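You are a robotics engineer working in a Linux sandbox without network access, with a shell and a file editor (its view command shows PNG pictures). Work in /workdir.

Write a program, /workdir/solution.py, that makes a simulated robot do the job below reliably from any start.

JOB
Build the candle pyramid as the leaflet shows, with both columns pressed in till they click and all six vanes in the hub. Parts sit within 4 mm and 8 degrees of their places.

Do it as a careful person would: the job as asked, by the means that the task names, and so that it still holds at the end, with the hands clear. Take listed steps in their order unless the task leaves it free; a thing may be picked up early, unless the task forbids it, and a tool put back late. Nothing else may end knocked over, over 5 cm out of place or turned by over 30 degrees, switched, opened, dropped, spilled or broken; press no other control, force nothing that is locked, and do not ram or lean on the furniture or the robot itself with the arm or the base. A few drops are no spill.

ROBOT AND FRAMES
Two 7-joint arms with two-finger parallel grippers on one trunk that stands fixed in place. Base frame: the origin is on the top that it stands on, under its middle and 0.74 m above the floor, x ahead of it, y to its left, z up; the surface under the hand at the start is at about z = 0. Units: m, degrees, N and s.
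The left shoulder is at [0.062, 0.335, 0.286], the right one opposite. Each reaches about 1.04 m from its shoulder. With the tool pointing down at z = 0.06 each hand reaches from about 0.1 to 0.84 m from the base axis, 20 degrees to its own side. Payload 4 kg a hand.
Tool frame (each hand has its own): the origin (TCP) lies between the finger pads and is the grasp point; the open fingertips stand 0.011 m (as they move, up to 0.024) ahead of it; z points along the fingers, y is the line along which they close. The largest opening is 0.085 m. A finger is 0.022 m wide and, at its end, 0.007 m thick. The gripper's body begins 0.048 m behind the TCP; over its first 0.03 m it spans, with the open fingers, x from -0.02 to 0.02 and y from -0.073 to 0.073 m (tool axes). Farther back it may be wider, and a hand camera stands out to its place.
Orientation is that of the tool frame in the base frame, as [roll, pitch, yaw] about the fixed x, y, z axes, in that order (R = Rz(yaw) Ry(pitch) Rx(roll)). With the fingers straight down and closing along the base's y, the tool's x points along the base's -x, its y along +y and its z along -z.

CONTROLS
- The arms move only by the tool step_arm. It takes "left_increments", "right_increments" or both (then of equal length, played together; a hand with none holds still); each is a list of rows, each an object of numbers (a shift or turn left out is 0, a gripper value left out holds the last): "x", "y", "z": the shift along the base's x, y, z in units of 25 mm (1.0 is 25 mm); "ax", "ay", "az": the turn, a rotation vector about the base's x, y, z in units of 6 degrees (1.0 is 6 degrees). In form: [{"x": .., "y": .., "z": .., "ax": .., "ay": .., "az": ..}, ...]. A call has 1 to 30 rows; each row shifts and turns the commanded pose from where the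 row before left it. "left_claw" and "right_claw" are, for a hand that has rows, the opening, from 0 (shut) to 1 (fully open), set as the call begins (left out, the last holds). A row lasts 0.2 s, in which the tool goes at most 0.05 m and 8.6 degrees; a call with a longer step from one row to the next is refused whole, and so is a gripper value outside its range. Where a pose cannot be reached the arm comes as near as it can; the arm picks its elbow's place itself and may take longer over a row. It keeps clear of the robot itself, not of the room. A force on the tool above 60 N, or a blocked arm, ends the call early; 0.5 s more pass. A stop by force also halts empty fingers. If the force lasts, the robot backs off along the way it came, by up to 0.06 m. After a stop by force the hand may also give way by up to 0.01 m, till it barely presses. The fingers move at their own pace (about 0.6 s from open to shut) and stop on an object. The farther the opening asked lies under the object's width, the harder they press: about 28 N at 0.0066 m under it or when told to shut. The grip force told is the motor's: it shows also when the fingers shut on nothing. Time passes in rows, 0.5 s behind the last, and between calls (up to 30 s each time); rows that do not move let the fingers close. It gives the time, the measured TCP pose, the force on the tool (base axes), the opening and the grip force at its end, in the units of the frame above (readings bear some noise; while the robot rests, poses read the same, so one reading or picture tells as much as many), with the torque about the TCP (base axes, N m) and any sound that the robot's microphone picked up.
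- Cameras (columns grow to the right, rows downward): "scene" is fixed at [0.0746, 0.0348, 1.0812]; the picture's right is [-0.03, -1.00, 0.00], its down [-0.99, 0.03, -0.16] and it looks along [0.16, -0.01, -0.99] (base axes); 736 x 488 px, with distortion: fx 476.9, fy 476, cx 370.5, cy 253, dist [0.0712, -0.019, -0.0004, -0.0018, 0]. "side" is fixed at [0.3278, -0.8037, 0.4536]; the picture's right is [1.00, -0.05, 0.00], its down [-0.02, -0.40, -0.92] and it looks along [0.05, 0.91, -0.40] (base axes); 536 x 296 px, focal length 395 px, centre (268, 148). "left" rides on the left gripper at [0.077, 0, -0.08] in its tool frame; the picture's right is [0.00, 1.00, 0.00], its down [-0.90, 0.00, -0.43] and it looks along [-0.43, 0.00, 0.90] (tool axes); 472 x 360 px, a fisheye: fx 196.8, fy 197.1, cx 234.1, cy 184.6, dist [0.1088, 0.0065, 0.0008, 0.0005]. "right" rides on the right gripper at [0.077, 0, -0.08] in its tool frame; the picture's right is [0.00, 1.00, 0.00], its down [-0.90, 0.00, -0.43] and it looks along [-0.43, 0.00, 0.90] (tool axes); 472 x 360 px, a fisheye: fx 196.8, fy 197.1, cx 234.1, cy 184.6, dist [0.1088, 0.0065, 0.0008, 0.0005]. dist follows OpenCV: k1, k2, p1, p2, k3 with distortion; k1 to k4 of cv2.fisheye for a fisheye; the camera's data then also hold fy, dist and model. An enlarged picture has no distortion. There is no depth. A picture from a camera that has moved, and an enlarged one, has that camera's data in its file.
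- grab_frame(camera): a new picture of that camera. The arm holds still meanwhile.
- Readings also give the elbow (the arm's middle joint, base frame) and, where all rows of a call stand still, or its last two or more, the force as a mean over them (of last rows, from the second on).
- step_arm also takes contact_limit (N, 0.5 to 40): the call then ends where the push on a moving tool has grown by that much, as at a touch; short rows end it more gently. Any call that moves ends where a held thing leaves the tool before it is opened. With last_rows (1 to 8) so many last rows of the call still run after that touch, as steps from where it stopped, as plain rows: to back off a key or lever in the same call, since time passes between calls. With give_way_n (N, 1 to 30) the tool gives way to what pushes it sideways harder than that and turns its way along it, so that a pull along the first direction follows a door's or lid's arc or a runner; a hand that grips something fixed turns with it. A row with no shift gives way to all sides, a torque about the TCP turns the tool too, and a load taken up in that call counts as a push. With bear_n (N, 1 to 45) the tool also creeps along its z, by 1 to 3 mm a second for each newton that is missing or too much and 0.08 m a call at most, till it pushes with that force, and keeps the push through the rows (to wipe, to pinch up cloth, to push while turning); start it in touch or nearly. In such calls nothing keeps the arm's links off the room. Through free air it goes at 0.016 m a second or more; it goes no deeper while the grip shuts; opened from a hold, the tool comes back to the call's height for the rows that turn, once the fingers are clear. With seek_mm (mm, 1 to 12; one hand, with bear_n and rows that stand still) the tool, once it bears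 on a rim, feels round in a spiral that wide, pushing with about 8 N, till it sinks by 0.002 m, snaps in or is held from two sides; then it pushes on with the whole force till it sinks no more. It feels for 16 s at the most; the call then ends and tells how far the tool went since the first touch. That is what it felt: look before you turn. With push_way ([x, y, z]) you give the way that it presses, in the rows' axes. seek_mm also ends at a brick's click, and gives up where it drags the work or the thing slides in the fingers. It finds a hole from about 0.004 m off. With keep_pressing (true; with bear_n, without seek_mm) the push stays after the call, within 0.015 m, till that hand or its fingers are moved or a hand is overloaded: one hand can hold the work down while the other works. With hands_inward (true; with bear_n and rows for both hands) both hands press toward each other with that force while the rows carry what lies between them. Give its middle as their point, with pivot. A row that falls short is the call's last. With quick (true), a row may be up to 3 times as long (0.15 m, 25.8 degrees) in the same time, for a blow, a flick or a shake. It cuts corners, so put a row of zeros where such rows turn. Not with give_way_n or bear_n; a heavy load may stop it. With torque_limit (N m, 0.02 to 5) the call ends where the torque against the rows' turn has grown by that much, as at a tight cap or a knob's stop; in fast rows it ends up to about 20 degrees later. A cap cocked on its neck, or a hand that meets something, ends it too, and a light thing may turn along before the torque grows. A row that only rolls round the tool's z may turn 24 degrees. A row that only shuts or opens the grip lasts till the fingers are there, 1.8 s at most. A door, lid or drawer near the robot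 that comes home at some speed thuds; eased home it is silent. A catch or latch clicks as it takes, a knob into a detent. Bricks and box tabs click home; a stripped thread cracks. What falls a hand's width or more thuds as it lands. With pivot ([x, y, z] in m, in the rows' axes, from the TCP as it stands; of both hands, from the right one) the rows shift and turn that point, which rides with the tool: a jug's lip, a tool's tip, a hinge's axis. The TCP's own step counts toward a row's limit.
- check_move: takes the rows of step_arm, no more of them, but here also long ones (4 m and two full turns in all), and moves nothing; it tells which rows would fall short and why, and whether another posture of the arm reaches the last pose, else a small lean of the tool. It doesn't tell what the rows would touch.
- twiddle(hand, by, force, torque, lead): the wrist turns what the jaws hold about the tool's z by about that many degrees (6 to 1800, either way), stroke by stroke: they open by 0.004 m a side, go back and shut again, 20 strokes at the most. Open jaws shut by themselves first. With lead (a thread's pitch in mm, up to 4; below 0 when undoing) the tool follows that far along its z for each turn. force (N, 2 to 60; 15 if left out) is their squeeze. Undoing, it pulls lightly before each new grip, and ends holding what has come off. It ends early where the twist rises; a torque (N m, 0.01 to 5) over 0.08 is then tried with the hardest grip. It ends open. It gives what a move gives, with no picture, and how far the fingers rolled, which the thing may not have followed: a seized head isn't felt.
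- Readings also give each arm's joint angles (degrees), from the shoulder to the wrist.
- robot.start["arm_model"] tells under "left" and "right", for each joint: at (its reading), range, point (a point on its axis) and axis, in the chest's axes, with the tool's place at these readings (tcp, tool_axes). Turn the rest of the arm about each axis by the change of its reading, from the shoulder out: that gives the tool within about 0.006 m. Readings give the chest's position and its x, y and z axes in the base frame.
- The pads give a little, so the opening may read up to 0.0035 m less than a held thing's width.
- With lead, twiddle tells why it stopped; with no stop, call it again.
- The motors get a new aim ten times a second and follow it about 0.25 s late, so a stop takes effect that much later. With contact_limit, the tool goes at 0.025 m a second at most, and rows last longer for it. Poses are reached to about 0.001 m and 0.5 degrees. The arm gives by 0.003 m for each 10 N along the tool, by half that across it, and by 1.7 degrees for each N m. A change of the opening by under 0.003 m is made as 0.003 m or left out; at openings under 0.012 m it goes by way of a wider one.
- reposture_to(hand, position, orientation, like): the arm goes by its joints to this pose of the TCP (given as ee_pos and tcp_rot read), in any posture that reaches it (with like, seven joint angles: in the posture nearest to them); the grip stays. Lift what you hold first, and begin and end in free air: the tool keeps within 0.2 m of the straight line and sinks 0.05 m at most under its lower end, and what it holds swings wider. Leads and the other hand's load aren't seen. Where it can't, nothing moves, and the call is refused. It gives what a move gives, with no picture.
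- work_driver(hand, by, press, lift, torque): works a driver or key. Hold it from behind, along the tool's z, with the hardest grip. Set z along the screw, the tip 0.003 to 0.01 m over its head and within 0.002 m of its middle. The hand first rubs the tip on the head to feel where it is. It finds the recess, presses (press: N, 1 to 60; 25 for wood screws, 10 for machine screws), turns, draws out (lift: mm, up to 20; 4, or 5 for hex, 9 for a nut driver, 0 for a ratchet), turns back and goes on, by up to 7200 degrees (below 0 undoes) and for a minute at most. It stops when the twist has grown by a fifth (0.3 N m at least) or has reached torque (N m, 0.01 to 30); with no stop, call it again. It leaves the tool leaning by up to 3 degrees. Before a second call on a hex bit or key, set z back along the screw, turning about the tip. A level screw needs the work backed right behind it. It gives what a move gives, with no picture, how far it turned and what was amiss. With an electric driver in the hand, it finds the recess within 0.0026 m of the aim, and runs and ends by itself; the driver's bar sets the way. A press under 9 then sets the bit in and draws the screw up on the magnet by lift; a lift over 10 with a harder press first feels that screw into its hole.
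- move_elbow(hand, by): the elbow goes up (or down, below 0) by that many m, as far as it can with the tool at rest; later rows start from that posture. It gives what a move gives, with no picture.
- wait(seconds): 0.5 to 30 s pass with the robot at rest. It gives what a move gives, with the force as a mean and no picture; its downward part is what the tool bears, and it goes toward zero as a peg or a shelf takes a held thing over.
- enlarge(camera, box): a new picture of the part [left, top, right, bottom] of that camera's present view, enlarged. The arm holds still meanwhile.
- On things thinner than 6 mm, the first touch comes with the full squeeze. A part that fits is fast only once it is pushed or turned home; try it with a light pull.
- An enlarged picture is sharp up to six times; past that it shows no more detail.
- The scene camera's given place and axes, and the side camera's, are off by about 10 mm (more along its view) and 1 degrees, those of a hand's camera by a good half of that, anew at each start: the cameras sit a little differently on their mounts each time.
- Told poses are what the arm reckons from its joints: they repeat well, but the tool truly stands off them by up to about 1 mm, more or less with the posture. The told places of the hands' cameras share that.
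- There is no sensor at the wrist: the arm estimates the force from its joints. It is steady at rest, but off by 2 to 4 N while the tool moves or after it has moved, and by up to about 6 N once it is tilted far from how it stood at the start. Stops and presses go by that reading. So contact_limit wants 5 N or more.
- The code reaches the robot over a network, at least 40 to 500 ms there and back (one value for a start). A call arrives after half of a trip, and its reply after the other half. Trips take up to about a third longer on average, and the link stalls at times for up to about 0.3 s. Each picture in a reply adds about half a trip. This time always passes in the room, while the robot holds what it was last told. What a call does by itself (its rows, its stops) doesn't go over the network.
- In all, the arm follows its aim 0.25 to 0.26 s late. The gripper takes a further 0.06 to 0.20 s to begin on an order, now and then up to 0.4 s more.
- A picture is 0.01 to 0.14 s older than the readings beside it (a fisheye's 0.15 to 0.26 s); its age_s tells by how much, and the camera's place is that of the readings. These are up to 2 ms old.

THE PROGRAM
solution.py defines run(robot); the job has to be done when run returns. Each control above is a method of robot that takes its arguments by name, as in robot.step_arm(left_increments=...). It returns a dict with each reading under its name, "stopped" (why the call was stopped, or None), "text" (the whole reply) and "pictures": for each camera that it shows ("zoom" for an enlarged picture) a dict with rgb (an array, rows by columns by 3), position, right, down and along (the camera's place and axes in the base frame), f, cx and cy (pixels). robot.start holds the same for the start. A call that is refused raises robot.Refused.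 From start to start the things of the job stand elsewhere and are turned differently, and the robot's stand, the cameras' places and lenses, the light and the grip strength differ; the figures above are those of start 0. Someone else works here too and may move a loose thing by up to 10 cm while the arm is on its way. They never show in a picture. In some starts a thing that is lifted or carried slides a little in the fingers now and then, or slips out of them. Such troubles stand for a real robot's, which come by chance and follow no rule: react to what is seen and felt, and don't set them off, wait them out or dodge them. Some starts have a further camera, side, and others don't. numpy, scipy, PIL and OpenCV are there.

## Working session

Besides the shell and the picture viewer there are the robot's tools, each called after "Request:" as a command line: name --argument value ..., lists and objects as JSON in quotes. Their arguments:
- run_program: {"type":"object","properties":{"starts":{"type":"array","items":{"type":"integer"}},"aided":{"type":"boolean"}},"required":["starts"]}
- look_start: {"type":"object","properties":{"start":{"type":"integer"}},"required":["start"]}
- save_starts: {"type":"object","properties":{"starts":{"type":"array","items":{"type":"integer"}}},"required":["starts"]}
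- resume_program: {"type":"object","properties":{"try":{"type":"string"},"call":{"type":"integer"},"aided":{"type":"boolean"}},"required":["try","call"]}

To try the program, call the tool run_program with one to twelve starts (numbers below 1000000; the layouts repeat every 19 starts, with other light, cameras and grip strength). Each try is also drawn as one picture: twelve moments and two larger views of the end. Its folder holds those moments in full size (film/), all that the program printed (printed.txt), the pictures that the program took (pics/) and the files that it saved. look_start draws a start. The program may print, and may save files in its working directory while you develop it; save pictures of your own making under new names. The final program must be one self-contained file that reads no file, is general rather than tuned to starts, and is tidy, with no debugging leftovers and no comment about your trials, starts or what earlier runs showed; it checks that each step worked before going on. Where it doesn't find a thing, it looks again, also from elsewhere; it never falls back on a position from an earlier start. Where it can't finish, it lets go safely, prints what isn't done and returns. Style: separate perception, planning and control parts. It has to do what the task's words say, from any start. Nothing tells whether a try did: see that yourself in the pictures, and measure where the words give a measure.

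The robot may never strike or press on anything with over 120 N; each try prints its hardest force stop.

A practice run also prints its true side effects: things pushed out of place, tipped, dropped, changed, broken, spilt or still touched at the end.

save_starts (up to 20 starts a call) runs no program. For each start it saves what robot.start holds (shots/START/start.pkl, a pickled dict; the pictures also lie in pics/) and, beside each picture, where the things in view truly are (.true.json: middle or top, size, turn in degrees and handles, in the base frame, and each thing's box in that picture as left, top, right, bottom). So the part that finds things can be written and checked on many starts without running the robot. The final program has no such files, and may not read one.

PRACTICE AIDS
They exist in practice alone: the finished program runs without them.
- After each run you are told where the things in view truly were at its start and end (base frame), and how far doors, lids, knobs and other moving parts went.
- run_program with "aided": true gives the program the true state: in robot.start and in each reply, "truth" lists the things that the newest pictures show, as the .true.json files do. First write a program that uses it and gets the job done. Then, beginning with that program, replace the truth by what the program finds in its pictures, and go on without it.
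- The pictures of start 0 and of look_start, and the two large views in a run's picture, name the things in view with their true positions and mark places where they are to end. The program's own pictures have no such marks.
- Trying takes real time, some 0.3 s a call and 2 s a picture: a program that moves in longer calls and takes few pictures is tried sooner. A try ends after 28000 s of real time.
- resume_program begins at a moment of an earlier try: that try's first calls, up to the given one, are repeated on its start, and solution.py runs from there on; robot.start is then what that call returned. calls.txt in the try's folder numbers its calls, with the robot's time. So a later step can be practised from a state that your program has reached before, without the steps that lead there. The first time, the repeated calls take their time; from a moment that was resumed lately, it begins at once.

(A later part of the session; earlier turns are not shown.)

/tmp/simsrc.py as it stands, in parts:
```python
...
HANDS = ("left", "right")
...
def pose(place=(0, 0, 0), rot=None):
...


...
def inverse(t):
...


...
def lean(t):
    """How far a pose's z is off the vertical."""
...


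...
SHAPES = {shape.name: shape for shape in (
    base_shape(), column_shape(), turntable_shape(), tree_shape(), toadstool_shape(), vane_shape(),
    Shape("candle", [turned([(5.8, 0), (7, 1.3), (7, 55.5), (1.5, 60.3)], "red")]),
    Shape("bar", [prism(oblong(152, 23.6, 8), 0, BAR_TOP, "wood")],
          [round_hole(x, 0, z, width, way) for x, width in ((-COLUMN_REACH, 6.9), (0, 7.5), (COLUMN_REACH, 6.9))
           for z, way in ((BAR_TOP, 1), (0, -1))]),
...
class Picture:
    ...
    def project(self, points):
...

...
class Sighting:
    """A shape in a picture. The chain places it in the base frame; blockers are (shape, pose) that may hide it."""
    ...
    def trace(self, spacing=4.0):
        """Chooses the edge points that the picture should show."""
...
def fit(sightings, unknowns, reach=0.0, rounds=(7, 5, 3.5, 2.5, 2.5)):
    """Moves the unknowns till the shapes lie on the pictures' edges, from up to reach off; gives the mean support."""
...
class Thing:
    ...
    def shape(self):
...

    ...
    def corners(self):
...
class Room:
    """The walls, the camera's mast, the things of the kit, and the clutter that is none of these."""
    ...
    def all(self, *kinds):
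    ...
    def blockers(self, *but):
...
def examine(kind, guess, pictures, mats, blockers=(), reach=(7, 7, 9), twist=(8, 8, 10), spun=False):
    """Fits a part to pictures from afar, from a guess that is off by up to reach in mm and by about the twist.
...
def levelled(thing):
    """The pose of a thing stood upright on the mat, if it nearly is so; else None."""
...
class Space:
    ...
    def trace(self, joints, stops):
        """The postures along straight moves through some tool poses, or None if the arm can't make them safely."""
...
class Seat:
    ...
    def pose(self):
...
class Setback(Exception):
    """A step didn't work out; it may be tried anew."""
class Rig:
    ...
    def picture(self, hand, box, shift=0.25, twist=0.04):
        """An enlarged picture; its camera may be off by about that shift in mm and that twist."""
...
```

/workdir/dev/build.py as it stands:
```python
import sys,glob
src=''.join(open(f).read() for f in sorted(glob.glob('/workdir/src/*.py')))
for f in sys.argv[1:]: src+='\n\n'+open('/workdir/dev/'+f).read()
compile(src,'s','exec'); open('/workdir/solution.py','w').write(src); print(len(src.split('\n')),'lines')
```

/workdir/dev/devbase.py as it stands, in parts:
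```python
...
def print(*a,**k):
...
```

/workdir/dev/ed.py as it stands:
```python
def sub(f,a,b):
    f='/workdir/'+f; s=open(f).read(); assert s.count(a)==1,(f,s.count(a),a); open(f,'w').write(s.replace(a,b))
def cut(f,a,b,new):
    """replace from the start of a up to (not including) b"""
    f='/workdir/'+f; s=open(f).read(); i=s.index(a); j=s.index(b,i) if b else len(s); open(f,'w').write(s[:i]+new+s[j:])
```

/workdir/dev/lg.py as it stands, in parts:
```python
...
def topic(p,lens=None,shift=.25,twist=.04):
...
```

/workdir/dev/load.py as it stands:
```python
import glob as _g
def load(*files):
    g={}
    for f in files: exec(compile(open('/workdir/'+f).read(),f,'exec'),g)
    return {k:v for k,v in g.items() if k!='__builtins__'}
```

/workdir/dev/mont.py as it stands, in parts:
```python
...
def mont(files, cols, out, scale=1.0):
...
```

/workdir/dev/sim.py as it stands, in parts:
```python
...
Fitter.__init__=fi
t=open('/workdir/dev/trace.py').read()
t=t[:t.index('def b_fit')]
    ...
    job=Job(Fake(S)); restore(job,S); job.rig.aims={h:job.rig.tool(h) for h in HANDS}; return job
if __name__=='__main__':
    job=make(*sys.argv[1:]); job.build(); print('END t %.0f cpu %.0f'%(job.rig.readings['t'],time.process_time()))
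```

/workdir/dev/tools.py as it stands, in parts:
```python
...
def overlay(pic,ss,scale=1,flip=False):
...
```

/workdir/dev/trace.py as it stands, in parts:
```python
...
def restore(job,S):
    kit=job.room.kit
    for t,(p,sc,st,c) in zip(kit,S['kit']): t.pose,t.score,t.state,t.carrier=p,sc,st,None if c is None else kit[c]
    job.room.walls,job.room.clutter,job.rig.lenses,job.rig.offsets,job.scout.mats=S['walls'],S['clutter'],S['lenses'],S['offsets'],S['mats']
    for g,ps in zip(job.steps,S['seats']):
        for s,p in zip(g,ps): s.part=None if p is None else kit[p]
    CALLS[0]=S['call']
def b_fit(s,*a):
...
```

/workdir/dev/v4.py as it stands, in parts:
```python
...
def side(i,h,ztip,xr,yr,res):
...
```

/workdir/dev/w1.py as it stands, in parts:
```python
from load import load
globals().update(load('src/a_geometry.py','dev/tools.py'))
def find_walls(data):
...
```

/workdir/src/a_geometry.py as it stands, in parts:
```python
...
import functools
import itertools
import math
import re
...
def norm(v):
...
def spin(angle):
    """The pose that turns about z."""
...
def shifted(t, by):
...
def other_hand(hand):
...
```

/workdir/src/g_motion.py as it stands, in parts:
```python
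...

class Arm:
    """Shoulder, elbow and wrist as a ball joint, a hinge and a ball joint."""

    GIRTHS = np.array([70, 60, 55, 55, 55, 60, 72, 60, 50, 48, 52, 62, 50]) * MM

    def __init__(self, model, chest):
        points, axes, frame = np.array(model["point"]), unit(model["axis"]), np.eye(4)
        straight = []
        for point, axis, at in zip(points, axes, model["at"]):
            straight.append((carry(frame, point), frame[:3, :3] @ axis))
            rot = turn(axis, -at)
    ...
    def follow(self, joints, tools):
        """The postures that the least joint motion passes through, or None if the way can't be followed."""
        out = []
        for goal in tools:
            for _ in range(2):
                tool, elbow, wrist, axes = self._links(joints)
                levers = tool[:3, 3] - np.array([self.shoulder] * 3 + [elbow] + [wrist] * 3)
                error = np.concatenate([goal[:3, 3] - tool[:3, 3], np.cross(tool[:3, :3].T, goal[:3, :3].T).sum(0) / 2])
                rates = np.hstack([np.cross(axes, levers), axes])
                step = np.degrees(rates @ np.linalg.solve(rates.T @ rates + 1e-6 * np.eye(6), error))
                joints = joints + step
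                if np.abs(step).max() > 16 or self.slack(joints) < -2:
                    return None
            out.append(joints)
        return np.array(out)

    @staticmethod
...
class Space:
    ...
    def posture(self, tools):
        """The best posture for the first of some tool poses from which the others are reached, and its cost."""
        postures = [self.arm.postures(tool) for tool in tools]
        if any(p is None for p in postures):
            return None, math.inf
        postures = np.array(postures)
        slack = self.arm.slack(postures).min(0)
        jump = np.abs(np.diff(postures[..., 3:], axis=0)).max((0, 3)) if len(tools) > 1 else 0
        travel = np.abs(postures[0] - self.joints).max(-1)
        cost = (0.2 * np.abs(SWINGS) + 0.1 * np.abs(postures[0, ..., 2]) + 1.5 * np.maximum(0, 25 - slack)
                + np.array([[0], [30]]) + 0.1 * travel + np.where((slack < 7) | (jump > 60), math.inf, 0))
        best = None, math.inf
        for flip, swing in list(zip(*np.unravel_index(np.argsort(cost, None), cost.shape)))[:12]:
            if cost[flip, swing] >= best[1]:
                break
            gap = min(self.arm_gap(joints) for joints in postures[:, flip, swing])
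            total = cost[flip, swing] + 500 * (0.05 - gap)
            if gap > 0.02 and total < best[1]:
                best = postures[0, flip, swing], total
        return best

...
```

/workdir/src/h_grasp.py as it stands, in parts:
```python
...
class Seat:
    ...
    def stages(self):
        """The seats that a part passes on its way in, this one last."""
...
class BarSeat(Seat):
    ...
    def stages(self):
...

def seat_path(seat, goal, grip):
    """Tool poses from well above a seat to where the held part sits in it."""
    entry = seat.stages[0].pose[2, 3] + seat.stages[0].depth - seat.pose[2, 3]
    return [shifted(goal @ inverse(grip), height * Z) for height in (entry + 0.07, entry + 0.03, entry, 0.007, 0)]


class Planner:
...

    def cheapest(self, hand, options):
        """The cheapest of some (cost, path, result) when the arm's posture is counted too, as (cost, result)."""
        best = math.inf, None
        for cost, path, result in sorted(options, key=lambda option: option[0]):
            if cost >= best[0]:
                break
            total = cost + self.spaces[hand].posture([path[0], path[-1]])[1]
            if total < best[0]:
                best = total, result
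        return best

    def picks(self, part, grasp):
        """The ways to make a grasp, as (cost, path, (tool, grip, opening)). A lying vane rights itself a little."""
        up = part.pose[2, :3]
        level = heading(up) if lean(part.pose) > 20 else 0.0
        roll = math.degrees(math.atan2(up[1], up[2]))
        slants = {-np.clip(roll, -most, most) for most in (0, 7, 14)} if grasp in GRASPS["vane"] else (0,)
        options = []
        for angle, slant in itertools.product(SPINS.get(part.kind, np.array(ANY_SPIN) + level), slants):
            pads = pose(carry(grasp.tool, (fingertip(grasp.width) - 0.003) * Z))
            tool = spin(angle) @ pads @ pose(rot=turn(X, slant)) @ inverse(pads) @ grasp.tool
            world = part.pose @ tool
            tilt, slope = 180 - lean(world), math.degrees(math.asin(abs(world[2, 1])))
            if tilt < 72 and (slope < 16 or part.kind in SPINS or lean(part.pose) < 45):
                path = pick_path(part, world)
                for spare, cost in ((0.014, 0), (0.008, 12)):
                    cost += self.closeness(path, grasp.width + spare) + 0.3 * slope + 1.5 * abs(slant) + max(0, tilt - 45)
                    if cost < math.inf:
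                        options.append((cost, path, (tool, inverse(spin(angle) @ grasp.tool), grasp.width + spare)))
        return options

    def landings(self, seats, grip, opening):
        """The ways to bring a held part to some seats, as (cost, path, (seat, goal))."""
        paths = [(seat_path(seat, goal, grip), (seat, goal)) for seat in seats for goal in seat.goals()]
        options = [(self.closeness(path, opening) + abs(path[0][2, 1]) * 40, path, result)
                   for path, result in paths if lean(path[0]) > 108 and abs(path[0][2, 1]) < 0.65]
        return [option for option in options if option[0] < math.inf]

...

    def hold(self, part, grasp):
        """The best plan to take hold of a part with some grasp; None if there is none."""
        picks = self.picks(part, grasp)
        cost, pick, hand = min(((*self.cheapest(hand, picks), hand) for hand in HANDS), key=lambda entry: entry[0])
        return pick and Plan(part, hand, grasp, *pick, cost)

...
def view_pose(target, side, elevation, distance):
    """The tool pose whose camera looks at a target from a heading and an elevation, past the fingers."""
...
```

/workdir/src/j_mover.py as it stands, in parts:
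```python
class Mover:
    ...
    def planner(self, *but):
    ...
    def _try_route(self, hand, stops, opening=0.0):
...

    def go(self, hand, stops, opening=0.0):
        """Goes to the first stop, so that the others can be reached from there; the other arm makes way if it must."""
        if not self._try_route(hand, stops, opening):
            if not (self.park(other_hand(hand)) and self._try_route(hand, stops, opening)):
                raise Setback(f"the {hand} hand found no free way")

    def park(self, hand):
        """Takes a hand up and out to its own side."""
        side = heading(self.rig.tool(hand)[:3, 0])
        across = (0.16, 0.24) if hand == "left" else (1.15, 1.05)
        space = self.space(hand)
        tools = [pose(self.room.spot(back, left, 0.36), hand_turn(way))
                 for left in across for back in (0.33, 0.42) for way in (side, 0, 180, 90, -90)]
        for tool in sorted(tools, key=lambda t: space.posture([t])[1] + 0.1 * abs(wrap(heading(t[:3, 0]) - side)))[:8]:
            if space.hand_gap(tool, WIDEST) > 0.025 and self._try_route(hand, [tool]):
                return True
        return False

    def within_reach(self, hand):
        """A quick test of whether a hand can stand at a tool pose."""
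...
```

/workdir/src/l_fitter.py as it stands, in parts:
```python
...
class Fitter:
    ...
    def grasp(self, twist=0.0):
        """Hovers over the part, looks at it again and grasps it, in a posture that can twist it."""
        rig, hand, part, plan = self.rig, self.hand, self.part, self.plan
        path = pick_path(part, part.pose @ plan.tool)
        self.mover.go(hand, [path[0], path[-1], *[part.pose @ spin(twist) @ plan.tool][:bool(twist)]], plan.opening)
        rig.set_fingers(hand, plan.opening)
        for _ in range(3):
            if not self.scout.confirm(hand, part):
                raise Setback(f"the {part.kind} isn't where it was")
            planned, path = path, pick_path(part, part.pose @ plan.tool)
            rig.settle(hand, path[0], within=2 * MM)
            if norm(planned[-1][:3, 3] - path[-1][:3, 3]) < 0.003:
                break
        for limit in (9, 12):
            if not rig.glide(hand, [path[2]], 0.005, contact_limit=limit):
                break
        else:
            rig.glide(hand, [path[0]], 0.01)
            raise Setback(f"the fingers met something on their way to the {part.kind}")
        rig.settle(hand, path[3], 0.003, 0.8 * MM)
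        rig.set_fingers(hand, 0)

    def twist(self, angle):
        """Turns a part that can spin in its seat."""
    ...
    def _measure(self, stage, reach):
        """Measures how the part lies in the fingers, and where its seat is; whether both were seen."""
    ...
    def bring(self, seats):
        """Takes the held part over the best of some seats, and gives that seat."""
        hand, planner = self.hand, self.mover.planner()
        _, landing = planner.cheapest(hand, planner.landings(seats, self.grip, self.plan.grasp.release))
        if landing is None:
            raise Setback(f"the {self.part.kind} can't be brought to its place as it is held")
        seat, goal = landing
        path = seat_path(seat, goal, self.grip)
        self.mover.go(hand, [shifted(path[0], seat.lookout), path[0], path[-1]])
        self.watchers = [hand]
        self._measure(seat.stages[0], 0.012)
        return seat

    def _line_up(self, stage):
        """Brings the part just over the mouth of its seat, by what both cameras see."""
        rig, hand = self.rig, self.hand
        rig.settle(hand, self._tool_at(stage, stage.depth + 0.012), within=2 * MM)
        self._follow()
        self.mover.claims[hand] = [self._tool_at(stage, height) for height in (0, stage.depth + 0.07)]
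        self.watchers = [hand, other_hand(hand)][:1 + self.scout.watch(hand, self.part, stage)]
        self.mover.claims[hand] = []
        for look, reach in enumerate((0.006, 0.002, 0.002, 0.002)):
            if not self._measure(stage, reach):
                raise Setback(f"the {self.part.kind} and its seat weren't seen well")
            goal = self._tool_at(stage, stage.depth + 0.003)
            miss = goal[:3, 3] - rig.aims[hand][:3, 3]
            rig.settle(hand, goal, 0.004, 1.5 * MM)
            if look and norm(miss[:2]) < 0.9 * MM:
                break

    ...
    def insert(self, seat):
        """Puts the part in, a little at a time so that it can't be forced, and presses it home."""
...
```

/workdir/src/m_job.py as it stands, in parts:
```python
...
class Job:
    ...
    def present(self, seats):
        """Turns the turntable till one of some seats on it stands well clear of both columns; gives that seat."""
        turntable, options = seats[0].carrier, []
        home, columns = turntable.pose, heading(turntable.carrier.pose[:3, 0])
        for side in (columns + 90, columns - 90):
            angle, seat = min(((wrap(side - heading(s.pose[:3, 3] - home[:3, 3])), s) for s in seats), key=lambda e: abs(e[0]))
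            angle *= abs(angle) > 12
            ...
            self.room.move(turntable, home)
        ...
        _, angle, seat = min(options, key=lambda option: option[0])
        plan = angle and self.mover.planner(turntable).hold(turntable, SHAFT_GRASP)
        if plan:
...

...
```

View /workdir/view/a.png

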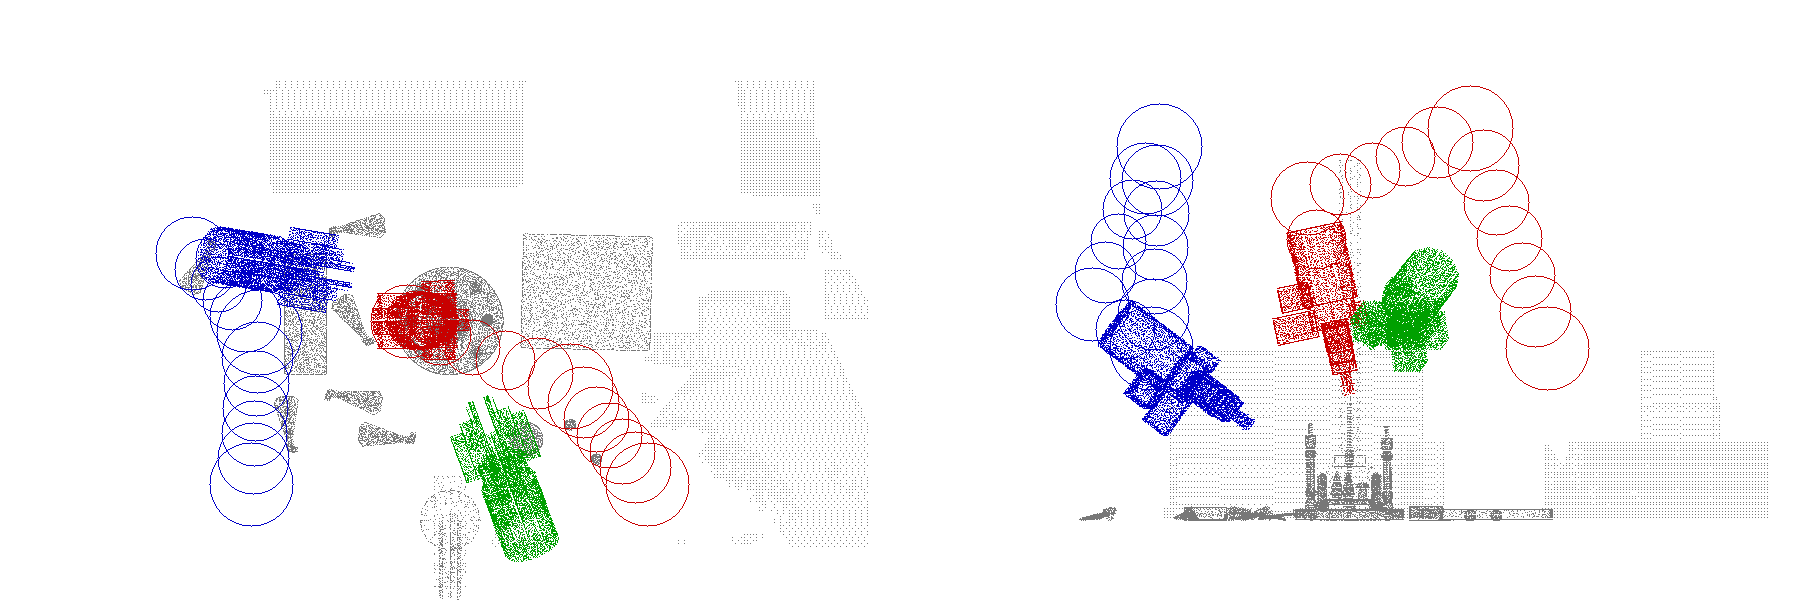

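```bash
cd /workdir && cat > /tmp/e.py <<'EOF'
import sys; sys.path.insert(0,'/workdir/dev')
from ed import *
sub('src/a_geometry.py','import itertools\n','import heapq\nimport itertools\n')
f='src/g_motion.py'
sub(f,'''

class Arm:''','''

def cheapest_first(options, rest_of_cost):
    """Yields (cost, option) by rising cost, from some (part of the cost, option); the rest is reckoned only if needed."""
    queue = sorted((cost, k, False, option) for k, (cost, option) in enumerate(options))
    while queue:
        cost, k, whole, option = heapq.heappop(queue)
        if whole:
            yield cost, option
        elif (total := cost + rest_of_cost(option)) < math.inf:
            heapq.heappush(queue, (total, k, True, option))


class Arm:''')
sub(f,'''        best = None, math.inf
        for flip, swing in''','''        wrist = tools[0][:3, 3] - self.arm.hand * tools[0][:3, 2]
        cost += 400 * max(0.0, -wrist[1] * np.sign(self.arm.shoulder[1]) - 0.03)
        best = None, math.inf
        for flip, swing in''')
f='src/h_grasp.py'
cut(f,'    def cheapest(self','    def picks(','''    def ranked(self, hand, options):
        """Yields some (cost, path, result) as (cost, result), by rising cost when the arm's posture is counted too."""
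        ways = cheapest_first(((cost, ([path[0], path[-1]], result)) for cost, path, result in options),
                              lambda way: self.spaces[hand].posture(way[0])[1])
        return ((cost, result) for cost, (_, result) in ways)

    def cheapest(self, hand, options):
        return next(self.ranked(hand, options), (math.inf, None))

''')
f='src/j_mover.py'
cut(f,'    def go(self','    def park(','''    def go(self, hand, stops, opening=0.0):
        """Goes to the first stop, so that the others can be reached from there; whether there was a way.

        If there is none at first, the other arm makes way, and then this one starts anew from its own side.
        """
        return self._try_route(hand, stops, opening) or any(
            self.park(arm) and self._try_route(hand, stops, opening) for arm in (other_hand(hand), hand))

''')
cut(f,'        for _ in range(2):\n            space, fits, options',None,'''        for _ in range(2):
            space, fits, failed = self.space(hand), self.within_reach(hand), []
            for _, tool in cheapest_first(((cost, view_pose(target, *view)) for *view, cost in views),
                                          lambda t: 0.7 * space.posture([t])[1] if fits(t) else math.inf):
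                if len(failed) < 7 and all(norm(tool[:3, 3] - place) > 0.07 for place in failed):
                    if self._try_route(hand, [tool]):
                        return True
                    failed.append(tool[:3, 3])
            if self.loads[other_hand(hand)] is not None or not self.park(other_hand(hand)):
                break
        return False
''')
f='src/l_fitter.py'
sub(f,'''        self.mover.go(hand, [path[0], path[-1], *[part.pose @ spin(twist) @ plan.tool][:bool(twist)]], plan.opening)
''','''        if not self.mover.go(hand, [path[0], path[-1], part.pose @ spin(twist) @ plan.tool], plan.opening):
            raise Setback(f"the {hand} hand found no way to the {part.kind}")
''')
cut(f,'        _, landing = planner.cheapest','    def _line_up','''        landings = planner.ranked(hand, planner.landings(seats, self.grip, self.plan.grasp.release))
        for _, (seat, goal) in itertools.islice(landings, 0, 9, 2):
            path = seat_path(seat, goal, self.grip)
            if self.mover.go(hand, [shifted(path[0], seat.lookout), path[0], path[-1]]):
                self.watchers = [hand]
                self._measure(seat.stages[0], 0.012)
                return seat
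        raise Setback(f"the {self.part.kind} can't be brought to its place as it is held")

''')
EOF
python3 /tmp/e.py; cd dev && python3 sim.py 012_start0 2>&1 | grep -v '^$'
```

```text
PLAN t79 c44 column [ 368.1 -193.3   85.5] lean 0 right Seat cost 0/25 tilt 0 side -72 cpu 1
 watch True t104 c54 side 60 (own -44) elev 27 dist 0.23 cpu 1.6
PLAN t118 c64 column [ 369.5 -139.3   85.6] lean 0 right Seat cost 0/34 tilt 0 side -56 cpu 4
 park left True t135 c72
 watch True t147 c75 side 60 (own -14) elev 27 dist 0.23 cpu 1.1
PLAN t161 c85 turntable [ 569.4 -209.9   95.1] lean 0 right Seat cost 0/22 tilt 0 side -26 cpu 6
 watch True t183 c94 side 67 (own 1) elev 20 dist 0.28 cpu 0.8
PLAN t201 c105 tree [ 217.5 -131.3   26.6] lean 0 right Seat cost 0/54 tilt 25 side 84 cpu 10
 watch True t225 c114 side 72 (own 1) elev 19 dist 0.26 cpu 1.1
PLAN t238 c122 turntable [332.1   1.3  98.8] lean 0 right NoneType cost 0/9 tilt 0 side 1 cpu 13
 park left True t241 c123
 park right True t246 c124
Traceback (most recent call last):
  File "/workdir/dev/sim.py", line 51, in <module>
    job=make(*sys.argv[1:]); job.build(); print('END t %.0f cpu %.0f'%(job.rig.readings['t'],time.process_time()))
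                             ~~~~~~~~~^^
  File "/tmp/simsrc.py", line 2308, in build
    self.fit_one(open_seats)
    ~~~~~~~~~~~~^^^^^^^^^^^^
  File "/tmp/simsrc.py", line 2290, in fit_one
    seats = [self.present(seats)]
             ~~~~~~~~~~~~^^^^^^^
  File "/tmp/simsrc.py", line 2285, in present
    Fitter(self.scout, plan).twist(angle)
    ~~~~~~~~~~~~~~~~~~~~~~~~~~~~~~^^^^^^^
  File "/tmp/simsrc.py", line 2124, in twist
    self.grasp(angle)
    ~~~~~~~~~~^^^^^^^
  File "/tmp/simsrc.py", line 2103, in grasp
    raise Setback(f"the {hand} hand found no way to the {part.kind}")
Setback: the right hand found no way to the turntable
```

```bash
cd /workdir && cat > /tmp/e.py <<'EOF'
import sys; sys.path.insert(0,'/workdir/dev')
from ed import *
f='src/h_grasp.py'
cut(f,'    def ranked(self','    def cheapest(','''    def ranked(self, hand, options):
        """Yields some (cost, stops, result) as (cost, result), by rising cost when the arm's posture is counted too."""
        ways = cheapest_first(((cost, rest) for cost, *rest in options), lambda way: self.spaces[hand].posture(way[0])[1])
        return ((cost, result) for cost, (_, result) in ways)

''')
sub(f,'''    def picks(self, part, grasp):
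        """The ways to make a grasp, as (cost, path, (tool''','''    def picks(self, part, grasp, twist=0.0):
        """The ways to make a grasp, as (cost, stops, (tool''')
sub(f,'''                        options.append((cost, path, (tool, inverse(spin(angle) @ grasp.tool), grasp.width + spare)))''','''                        result = tool, inverse(spin(angle) @ grasp.tool), grasp.width + spare
                        options.append((cost, [path[0], *twist_path(part, tool, twist)], result))''')
sub(f,'''as (cost, path, (seat, goal))''','''as (cost, stops, (seat, goal))''')
sub(f,'''abs(path[0][2, 1]) * 40, path, result)''','''abs(path[0][2, 1]) * 40, [path[0], path[-1]], result)''')
sub(f,'''def seat_path(''','''def twist_path(part, tool, angle):
    """The poses of a tool, given in a part's frame, that turns the part about its axis by an angle."""
    return [part.pose @ spin(a) @ tool for a in np.linspace(0, angle, 1 + math.ceil(abs(angle) / 30))]


def seat_path(''')
sub(f,'''    def hold(self, part, grasp):
        """The best plan to take hold of a part with some grasp; None if there is none."""
        picks = self.picks(part, grasp)''','''    def twist(self, part, grasp, angle):
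        """The best plan to turn a part where it stands; None if there is none."""
        picks = self.picks(part, grasp, angle)''')
sub('src/m_job.py','.hold(turntable, SHAFT_GRASP)','.twist(turntable, SHAFT_GRASP, angle)')
sub('src/l_fitter.py','[path[0], path[-1], part.pose @ spin(twist) @ plan.tool]','[path[0], *twist_path(part, plan.tool, twist)]')
EOF
python3 /tmp/e.py; cd dev && python3 sim.py 012_start0 2>&1 | grep -v '^$' | tail -n +9
```

```text
 watch True t225 c114 side 72 (own 1) elev 19 dist 0.26 cpu 1.1
PLAN t238 c122 turntable [332.1   1.3  98.8] lean 0 right NoneType cost 0/9 tilt 0 side 31 cpu 12
PLAN t260 c132 toadstool [509.  -14.7  17.5] lean 0 left Seat cost 0/47 tilt 25 side 111 cpu 13
 park right True t284 c143
 watch True t299 c147 side -81 (own 1) elev 27 dist 0.28 cpu 1.2
PLAN t311 c155 turntable [332.1   1.3  98.8] lean 0 left NoneType cost 0/10 tilt 0 side -14 cpu 21
PLAN t333 c165 tree [ 203.4 -300.6   26.7] lean 0 left Seat cost 8/95 tilt 35 side 82 cpu 23
 park right True t354 c173
 park left True t368 c176
 watch True t382 c181 side -81 (own 1) elev 15 dist 0.28 cpu 1.1
PLAN t395 c189 candle [ 438.4 -259.    33.7] lean 1 right Seat cost 0/42 tilt 1 side -53 cpu 30
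 park left True t413 c197
 watch True t422 c200 side 60 (own -14) elev 27 dist 0.28 cpu 1.0
PLAN t438 c210 candle [ 378.8 -258.    34. ] lean 1 right Seat cost 0/55 tilt 1 side -63 cpu 33
 park left True t455 c218
 watch True t464 c221 side 80 (own 16) elev 27 dist 0.28 cpu 1.1
PLAN t480 c231 candle [ 437.1 -314.    34.5] lean 1 right Seat cost 0/53 tilt 1 side -38 cpu 36
 watch True t510 c242 side 80 (own -164) elev 27 dist 0.34 cpu 1.1
PLAN t526 c252 candle [ 377.2 -312.6   33.6] lean 1 right Seat cost 0/55 tilt 1 side 154 cpu 39
 park left True t543 c260
 watch True t555 c263 side 60 (own 166) elev 27 dist 0.28 cpu 1.2
PLAN t570 c272 bar [484.3   8.    5.1] lean 5 left BarSeat cost 30/122 tilt 13 side 85 cpu 41
 park right True t594 c282
 watch True t612 c287 side -61 (own 91) elev 15 dist 0.28 cpu 1.1
 watch True t623 c294 side -61 (own 91) elev 21 dist 0.29 cpu 1.0
PLAN t641 c305 knob [ 158.9 -200.5    8.4] lean 0 left Seat cost 32/100 tilt 30 side 67 cpu 53
 watch True t664 c316 side -53 (own 91) elev 25 dist 0.24 cpu 1.0
PLAN t678 c325 knob [ 100.9 -243.9    8.4] lean 0 left Seat cost 32/110 tilt 30 side 80 cpu 58
 watch True t700 c335 side -61 (own 61) elev 15 dist 0.23 cpu 0.9
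PLAN t714 c344 hub [ 134.7 -126.8   10.8] lean 0 left Seat cost 0/71 tilt 0 side 16 cpu 60
 park right True t733 c352
 watch True t744 c355 side -61 (own 46) elev 15 dist 0.28 cpu 1.1
PLAN t760 c365 vane [139.7 105.3   6.5] lean 37 right Seat cost 40/178 tilt 24 side 83 cpu 63
 park left True t763 c366
 watch True t789 c376 side 80 (own 1) elev 27 dist 0.28 cpu 1.1
PLAN t803 c385 vane [201.3 160.1   7.1] lean 37 left Seat cost 10/96 tilt 30 side 78 cpu 66
 park right True t807 c386
 watch True t830 c396 side -61 (own 61) elev 27 dist 0.28 cpu 1.2
PLAN t845 c405 vane [331.9 158.4   6.4] lean 31 left Seat cost 18/130 tilt 25 side -151 cpu 69
 park right True t849 c406
 park left True t852 c407
 park right True t868 c415
 park left True t874 c416
 watch True t884 c419 side -101 (own 1) elev 27 dist 0.28 cpu 1.2
PLAN t898 c428 vane [423.1 416.2   5.9] lean 30 left Seat cost 18/120 tilt 28 side -24 cpu 79
 watch True t924 c438 side -161 (own -59) elev 27 dist 0.28 cpu 1.3
PLAN t938 c447 vane [485.7 154.7   6.2] lean 30 left Seat cost 18/211 tilt 14 side 98 cpu 81
 watch True t968 c458 side -161 (own -119) elev 27 dist 0.34 cpu 5.0
PLAN t982 c467 vane [159.9 268.4   6.4] lean 29 right Spot cost 11/276 tilt 34 side -175 cpu 96
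 park left True t985 c468
 park left True t1013 c479
 park right False t1013 c479
Traceback (most recent call last):
  File "/workdir/dev/sim.py", line 51, in <module>
    job=make(*sys.argv[1:]); job.build(); print('END t %.0f cpu %.0f'%(job.rig.readings['t'],time.process_time()))
                             ~~~~~~~~~^^
  File "/tmp/simsrc.py", line 2313, in build
    self.fit_one(open_seats)
    ~~~~~~~~~~~~^^^^^^^^^^^^
  File "/tmp/simsrc.py", line 2302, in fit_one
    fitter.set_down(fitter.bring([plan.seat]))
                    ~~~~~~~~~~~~^^^^^^^^^^^^^
  File "/tmp/simsrc.py", line 2173, in bring
    raise Setback(f"the {self.part.kind} can't be brought to its place as it is held")
Setback: the vane can't be brought to its place as it is held
```

```bash
cd /workdir && python3 - <<'EOF'
import sys; sys.path.insert(0,'/workdir/dev')
from ed import *
sub('dev/trace.py',"    CALLS[0]=S['call']","    CALLS[0]=S['call']; job.rig.aims={h:job.rig.tool(h) for h in HANDS}")
EOF
echo "012_start0 479" > dev/resume.txt; python3 dev/build.py devbase.py trace.py; sed -n 476,482p runs/012_start0/calls.txt
```

```text
2416 lines
476 768.4 s step_arm
477 770.8 s step_arm
478 771.0 s enlarge
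479 771.2 s enlarge
480 775.6 s step_arm
481 776.6 s step_arm
482 776.7 s enlarge
```

Request:
resume_program --try "012_start0" --call 479

```text
start 0: the program ran to its end; ended at 863 s after 71 calls; force stops 0; side effects: pyramid yoke is still touched; picture: runs/013_start0/film.png
truly, at the start (base frame, m): round pyramid base middle [0.332, 0.002, 0.015], turned -89.0 degrees; red column knob middle [0.159, -0.2, 0.009], turned 133.0 degrees; red column knob middle [0.101, -0.243, 0.009], turned 70.0 degrees; white turntable middle [0.57, -0.209, 0.095], turned -176.0 degrees; small toadstool middle [0.509, -0.014, 0.018], turned -162.0 degrees; small fir tree middle [0.218, -0.131, 0.027], turned -27.0 degrees; small fir tree middle [0.204, -0.3, 0.027], turned -117.0 degrees; red candle middle [0.379, -0.257, 0.034], turned -91.0 degrees; red candle middle [0.378, -0.312, 0.034], turned -91.0 degrees; red candle middle [0.439, -0.258, 0.034], turned -91.0 degrees; red candle middle [0.438, -0.313, 0.034], turned -91.0 degrees; cross bar middle [0.484, 0.008, 0.005], turned -94.0 degrees; red vane hub middle [0.135, -0.126, 0.011], turned 92.0 degrees; wooden vane middle [0.423, 0.416, 0.006], turned 151.0 degrees; wooden vane middle [0.16, 0.268, 0.006], turned 5.0 degrees; wooden vane middle [0.201, 0.16, 0.007], turned -102.0 degrees
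truly, at the end (base frame, m): round pyramid base middle [0.333, 0.002, 0.015], turned -89.0 degrees; red column knob middle [0.159, -0.2, 0.009], turned 133.0 degrees; red column knob middle [0.101, -0.243, 0.009], turned 70.0 degrees; white turntable middle [0.333, 0.002, 0.099], turned -147.0 degrees; small toadstool middle [0.321, -0.02, 0.044], turned 164.0 degrees; small fir tree middle [0.358, 0.003, 0.052], turned -4.0 degrees; small fir tree middle [0.319, 0.023, 0.053], turned -32.0 degrees; red candle middle [0.28, -0.045, 0.047], turned -161.0 degrees; red candle middle [0.385, 0.048, 0.046], turned -61.0 degrees; red candle middle [0.278, 0.046, 0.046], turned 23.0 degrees; red candle middle [0.387, -0.042, 0.048], turned -65.0 degrees; cross bar middle [0.334, -0.003, 0.199], turned -89.0 degrees; red vane hub middle [0.135, -0.126, 0.011], turned 92.0 degrees; wooden vane middle [0.423, 0.416, 0.006], turned 151.0 degrees; wooden vane middle [0.16, 0.268, 0.006], turned 5.0 degrees; wooden vane middle [0.201, 0.16, 0.007], turned -102.0 degrees
```

```bash
cd /workdir; cut -c1-200 runs/013_start0/dev.txt | grep -v '^  File\|^    '; cat > dev/show.py <<'EOF'
"""show.py RUN i j k ...: logged pictures with the fitted shapes drawn in"""
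from lg import *
def getpic(run,i):
    p=pickle.load(open(glob.glob(f'/workdir/runs/{run}*/lg/{i}.pkl')[0],'rb')); p['rgb']=cv2.imdecode(p['rgb'],1); return topic(p)
def drawn(P,scale=1.3,shown=None):
    p=P.rec; shown=shown or p.get('shown',[]); al=[(SHAPES[k],T) for k,T in shown+p.get('others',[])]
    ss=[Sighting(P,SHAPES[k],[T],[b for b in al if b[1] is not T]) for k,T in shown]
    if ss: fit(ss,[P.wobble],0,(3,2.5))
    im=overlay(P,ss,scale); cv2.putText(im,' '.join('%s %.2f(%d)'%(s.shape.name[:3],s.support,len(s.points)) for s in ss),(4,16),0,.5,(0,255,255),1); return im
if __name__=='__main__':
    ims=[drawn(getpic(sys.argv[1],i)) for i in sys.argv[2:]]; mont(ims,min(3,len(ims)),'/workdir/view/a.png')
EOF
cd dev; python3 show.py 013_start0 1 2 3 4 5 6
```

```text
PLAN t771 c479 bar [484.3   8.    5.1] lean 5 left BarSeat cost 30/129 tilt 13 side 85 cpu 1
 park right True t776 c480
 confirm 0.87 [ 0.3 -0.2  0.1] 0.9 pic 0
 picked t794 c490 opening 24.4
 meas l sup 0.81 0.91 part [ 0.8 -0.4  0.7 -0.   0.4 -0.4] guide [-1.9 -0.1 -0.   0.   0.   0.5] off [33.4  0.7 82.9] pic 1
 watch True t810 c496 side -61 (own 92) elev 15 dist 0.28 cpu 1.4
 meas lr sup 0.71 0.88 part [ 0.7  0.3  0.1  2.5  0.2 -0. ] guide [ 0.2 -0.2  0.2  0.   0.  -0.5] off [-0.4  1.3 23.4] pic 2
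 meas lr sup 0.84 0.83 part [ 0.3  0.3  0.4  2.3 -0.  -0. ] guide [ 4.   2.1 -0.   0.   0.  -0.1] off [-2.4  4.4 16. ] pic 4
 meas lr sup 0.92 0.84 part [-0.   0.1  0.1  0.6  0.  -0. ] guide [-2.3 -1.   0.   0.   0.  -0.1] off [ 0.8 -2.8 15. ] pic 6
 meas lr sup 0.89 0.83 part [ 0.2  0.   0.2  0.2 -0.   0. ] guide [ 0.6  0.4 -0.   0.   0.  -0. ] off [-0.3  1.1 15. ] pic 8
  press t822 c511 asked -5.1 got [ 0.2 -0.4 -0.6] F [-1.7  1.5  1.4]
 meas lr sup 0.91 0.83 part [ 0.  -0.   0.  -0.1  0.  -0. ] guide [ 0.   0.1 -0.   0.   0.   0. ] off [ 0.3 -0.6 13.5] pic 10
  press t828 c517 asked -5.4 got [-0.3  0.6 -1.1] F [-1.4  1.6  1.8]
 meas lr sup 0.90 0.81 part [-0.1  0.  -0.   0.  -0.1 -0. ] guide [-0.9 -1.   0.   0.   0.  -0.1] off [ 1.  -0.8 13.3] pic 12
  press t835 c523 asked -5.6 got [ 0.5 -0.3 -1. ] F [-1.5  1.9  0.8]
 meas lr sup 0.91 0.84 part [-0.1 -0.  -0.1 -0.  -0.  -0. ] guide [ 3.2  2.4 -0.   0.   0.   0. ] off [-1.2  3.1 13.5] pic 14
  press t841 c529 asked -4.5 got [0.4 0.1 0.1] F [-1.4  1.6  1. ]
 meas lr sup 0.90 0.81 part [ 0.1  0.   0.2 -0.1  0.1 -0. ] guide [-1.1 -0.8  0.   0.   0.   0. ] off [-0.  -0.2 14.5] pic 16
  press t848 c535 asked -5.3 got [ 0.5  0.2 -0.6] F [-0.4  0.9  0.8]
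 meas lr sup 0.93 0.82 part [-0.  -0.1 -0.1 -0.2 -0.1 -0. ] guide [-1.2  0.   0.   0.   0.   0. ] off [ 0.5 -2.1 13.5] pic 18
  press t854 c541 asked -4.5 got [-0.9  0.  -0.1] F [-0.2  1.2  1.3]
 meas lr sup 0.89 0.84 part [0.  0.  0.1 0.2 0.  0. ] guide [ 0.2 -0.6  0.   0.   0.  -0.1] off [ 0.4  1.5 14.4] pic 20
  press t861 c547 asked -5.5 got [ 0.5  0.3 -0.9] F [-0.1  1.5  1.4]
 meas lr sup 0.86 0.77 part [ 0. -0. -0.  0. -0. -0.] guide [ 0.3  0.7 -0.   0.   0.  -0. ] off [-1.3 -0.4 13.5] pic 22
Traceback (most recent call last):
<run_path>.Setback: the bar didn't go in

END real 141 cpu 7 calls 550
```

View /workdir/view/a.png

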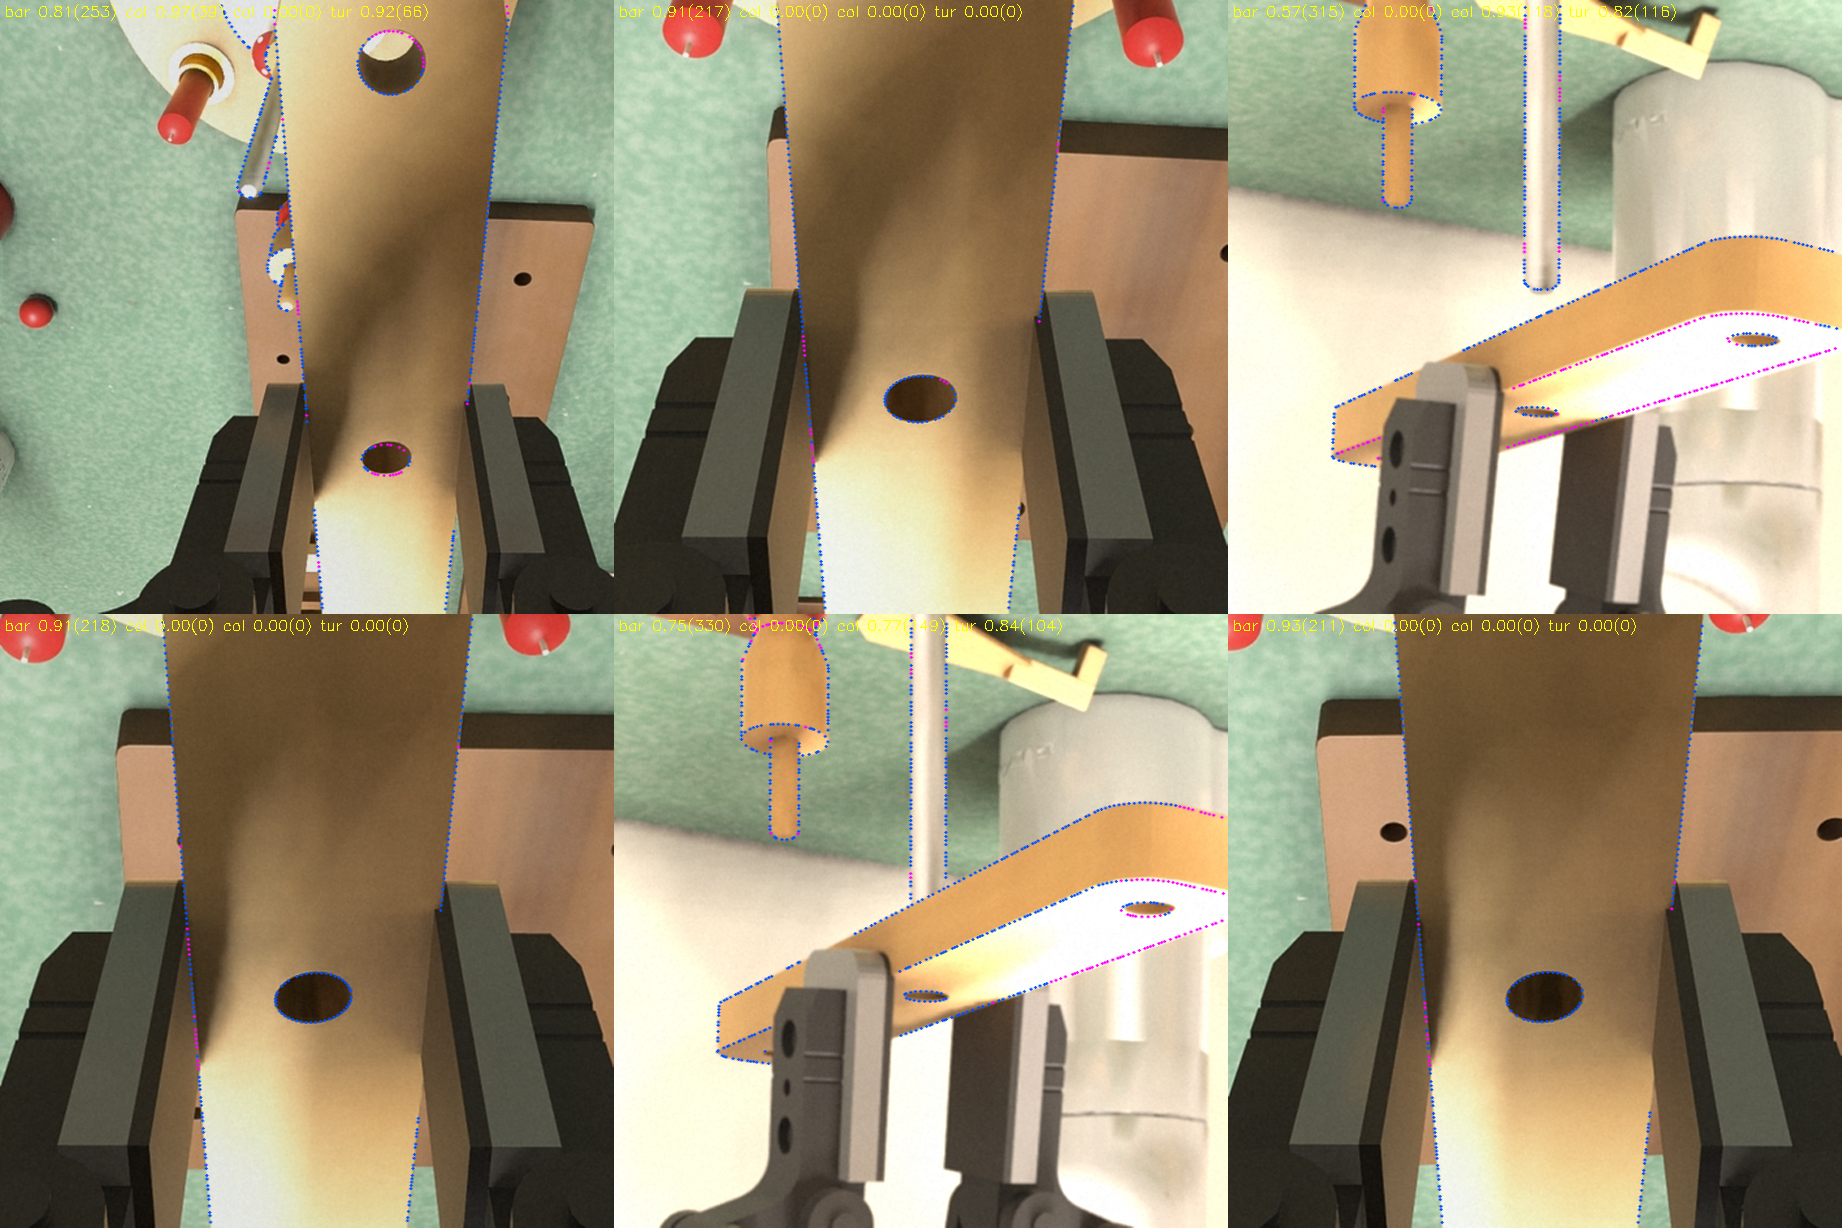

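```bash
cd /workdir/dev && cat > d2.py <<'EOF'
from show import *
S=pickle.load(open('/workdir/runs/012_start0/st/44.pkl','rb'))
P=[getpic('012_start0',i) for i in range(28)]
for p in P: p.chain=[p.wobble,S['lenses'][p.hand],p.chain[2],pose(-S['offsets'][p.hand])]
room=Room(S['walls'])
for t,(T,sc,st,c) in zip(room.kit,S['kit']): t.pose,t.score,t.state=T,sc,st
for t in room.things:
    if t.kind in('base','holder','rack'): continue
    g=levelled(t); s=g is not None and examine(t.kind,g,P,S['mats'],room.blockers(t),(4,4,.2),(.1,.1,5))
    print(t.kind,t.middle*1e3,'%.2f lean %.1f low %.1f'%(t.score,lean(t.pose),t.corners[:,2].min()*1e3),s and '%.2f %s'%(s.score,s.middle*1e3), 'roll %.1f pitch %.1f'%(math.degrees(math.atan2(t.pose[2,1],t.pose[2,2])),-math.degrees(math.asin(t.pose[2,0]))) if t.kind=='vane' else '')
EOF
OPENBLAS_NUM_THREADS=1 python3 d2.py
```

```text
turntable [ 569.364 -209.874   95.078] 0.79 lean 0.0 low 0.1 0.75 [ 569.538 -209.81    94.992] 
hub [ 134.661 -126.768   10.792] 0.84 lean 0.1 low -0.2 0.77 [ 134.472 -126.726   10.903] 
bar [484.301   8.008   5.128] 0.83 lean 5.2 low -1.1 0.58 [484.247   8.108   5.022] 
column [ 368.105 -193.318   85.518] 0.79 lean 0.1 low 7.3 False 
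column [ 369.53  -139.264   85.628] 0.77 lean 0.1 low 7.4 False 
vane [159.859 268.44    6.394] 0.94 lean 29.1 low -0.7 False roll -27.6 pitch 9.6
vane [331.901 158.396   6.38 ] 0.88 lean 30.6 low -0.2 False roll -29.0 pitch 10.2
vane [201.313 160.073   7.052] 0.87 lean 36.8 low -0.4 False roll -36.0 pitch 8.2
vane [423.063 416.185   5.869] 0.87 lean 30.3 low -1.2 False roll -28.9 pitch 9.5
vane [485.691 154.71    6.199] 0.85 lean 29.7 low -0.5 False roll -28.1 pitch 10.1
vane [139.663 105.332   6.47 ] 0.84 lean 37.4 low -1.1 False roll -36.7 pitch 8.0
candle [ 437.147 -313.97    34.511] 0.96 lean 0.7 low 4.3 False 
candle [ 438.366 -258.953   33.743] 0.93 lean 1.2 low 3.5 0.82 [ 438.416 -259.427   30.149] 
candle [ 378.849 -258.031   34.031] 0.93 lean 1.0 low 3.8 0.82 [ 378.487 -257.75    30.143] 
candle [ 377.243 -312.648   33.612] 0.91 lean 0.7 low 3.4 0.79 [ 377.3   -313.197   30.157] 
tree [ 217.548 -131.346   26.604] 0.75 lean 0.0 low -0.0 0.65 [ 217.39  -131.553   26.632] 
tree [ 203.445 -300.614   26.658] 0.62 lean 0.0 low 0.0 0.65 [ 203.323 -300.484   26.663] 
toadstool [508.988 -14.664  17.504] 0.85 lean 0.0 low -0.0 0.76 [508.897 -14.822  17.529] 
knob [ 158.928 -200.48     8.435] 0.89 lean 0.0 low -0.0 0.84 [ 158.78  -200.305    8.476] 
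knob [ 100.912 -243.95     8.415] 0.88 lean 0.0 low -0.1 0.84 [ 100.75  -243.914    8.457] 
```

```bash
cd /workdir/dev && cat >> d2.py <<'EOF'
b=room.all('bar')[0]; g=levelled(b); ims=[]
for T in (b.pose,examine('bar',g,P,S['mats'],room.blockers(b),(4,4,.2),(.1,.1,5)).pose):
    ss=[Sighting(p,b.shape,[T],room.blockers(b)) for p in P]; ss=sorted((s for s in ss if s.trace()>12),key=lambda s:-len(s.points))[:6]
    fit(ss,[ss[0].picture.wobble],0,(2.5,))
    for s in ss:
        im=overlay(s.picture,ss,3); c=(s.picture.project(b.middle)*3).astype(int); im=np.pad(im,((300,300),(300,300),(0,0))); im=im[c[1]+150:c[1]+450,c[0]+150:c[0]+450].copy(); cv2.putText(im,'%.2f'%s.support,(4,16),0,.5,(0,255,255),1); ims.append(im)
mont(ims,6,'/workdir/view/a.png')
EOF
OPENBLAS_NUM_THREADS=1 python3 d2.py | tail -1
```

```text
knob [ 100.912 -243.95     8.415] 0.88 lean 0.0 low -0.1 0.84 [ 100.75  -243.914    8.457] 
```

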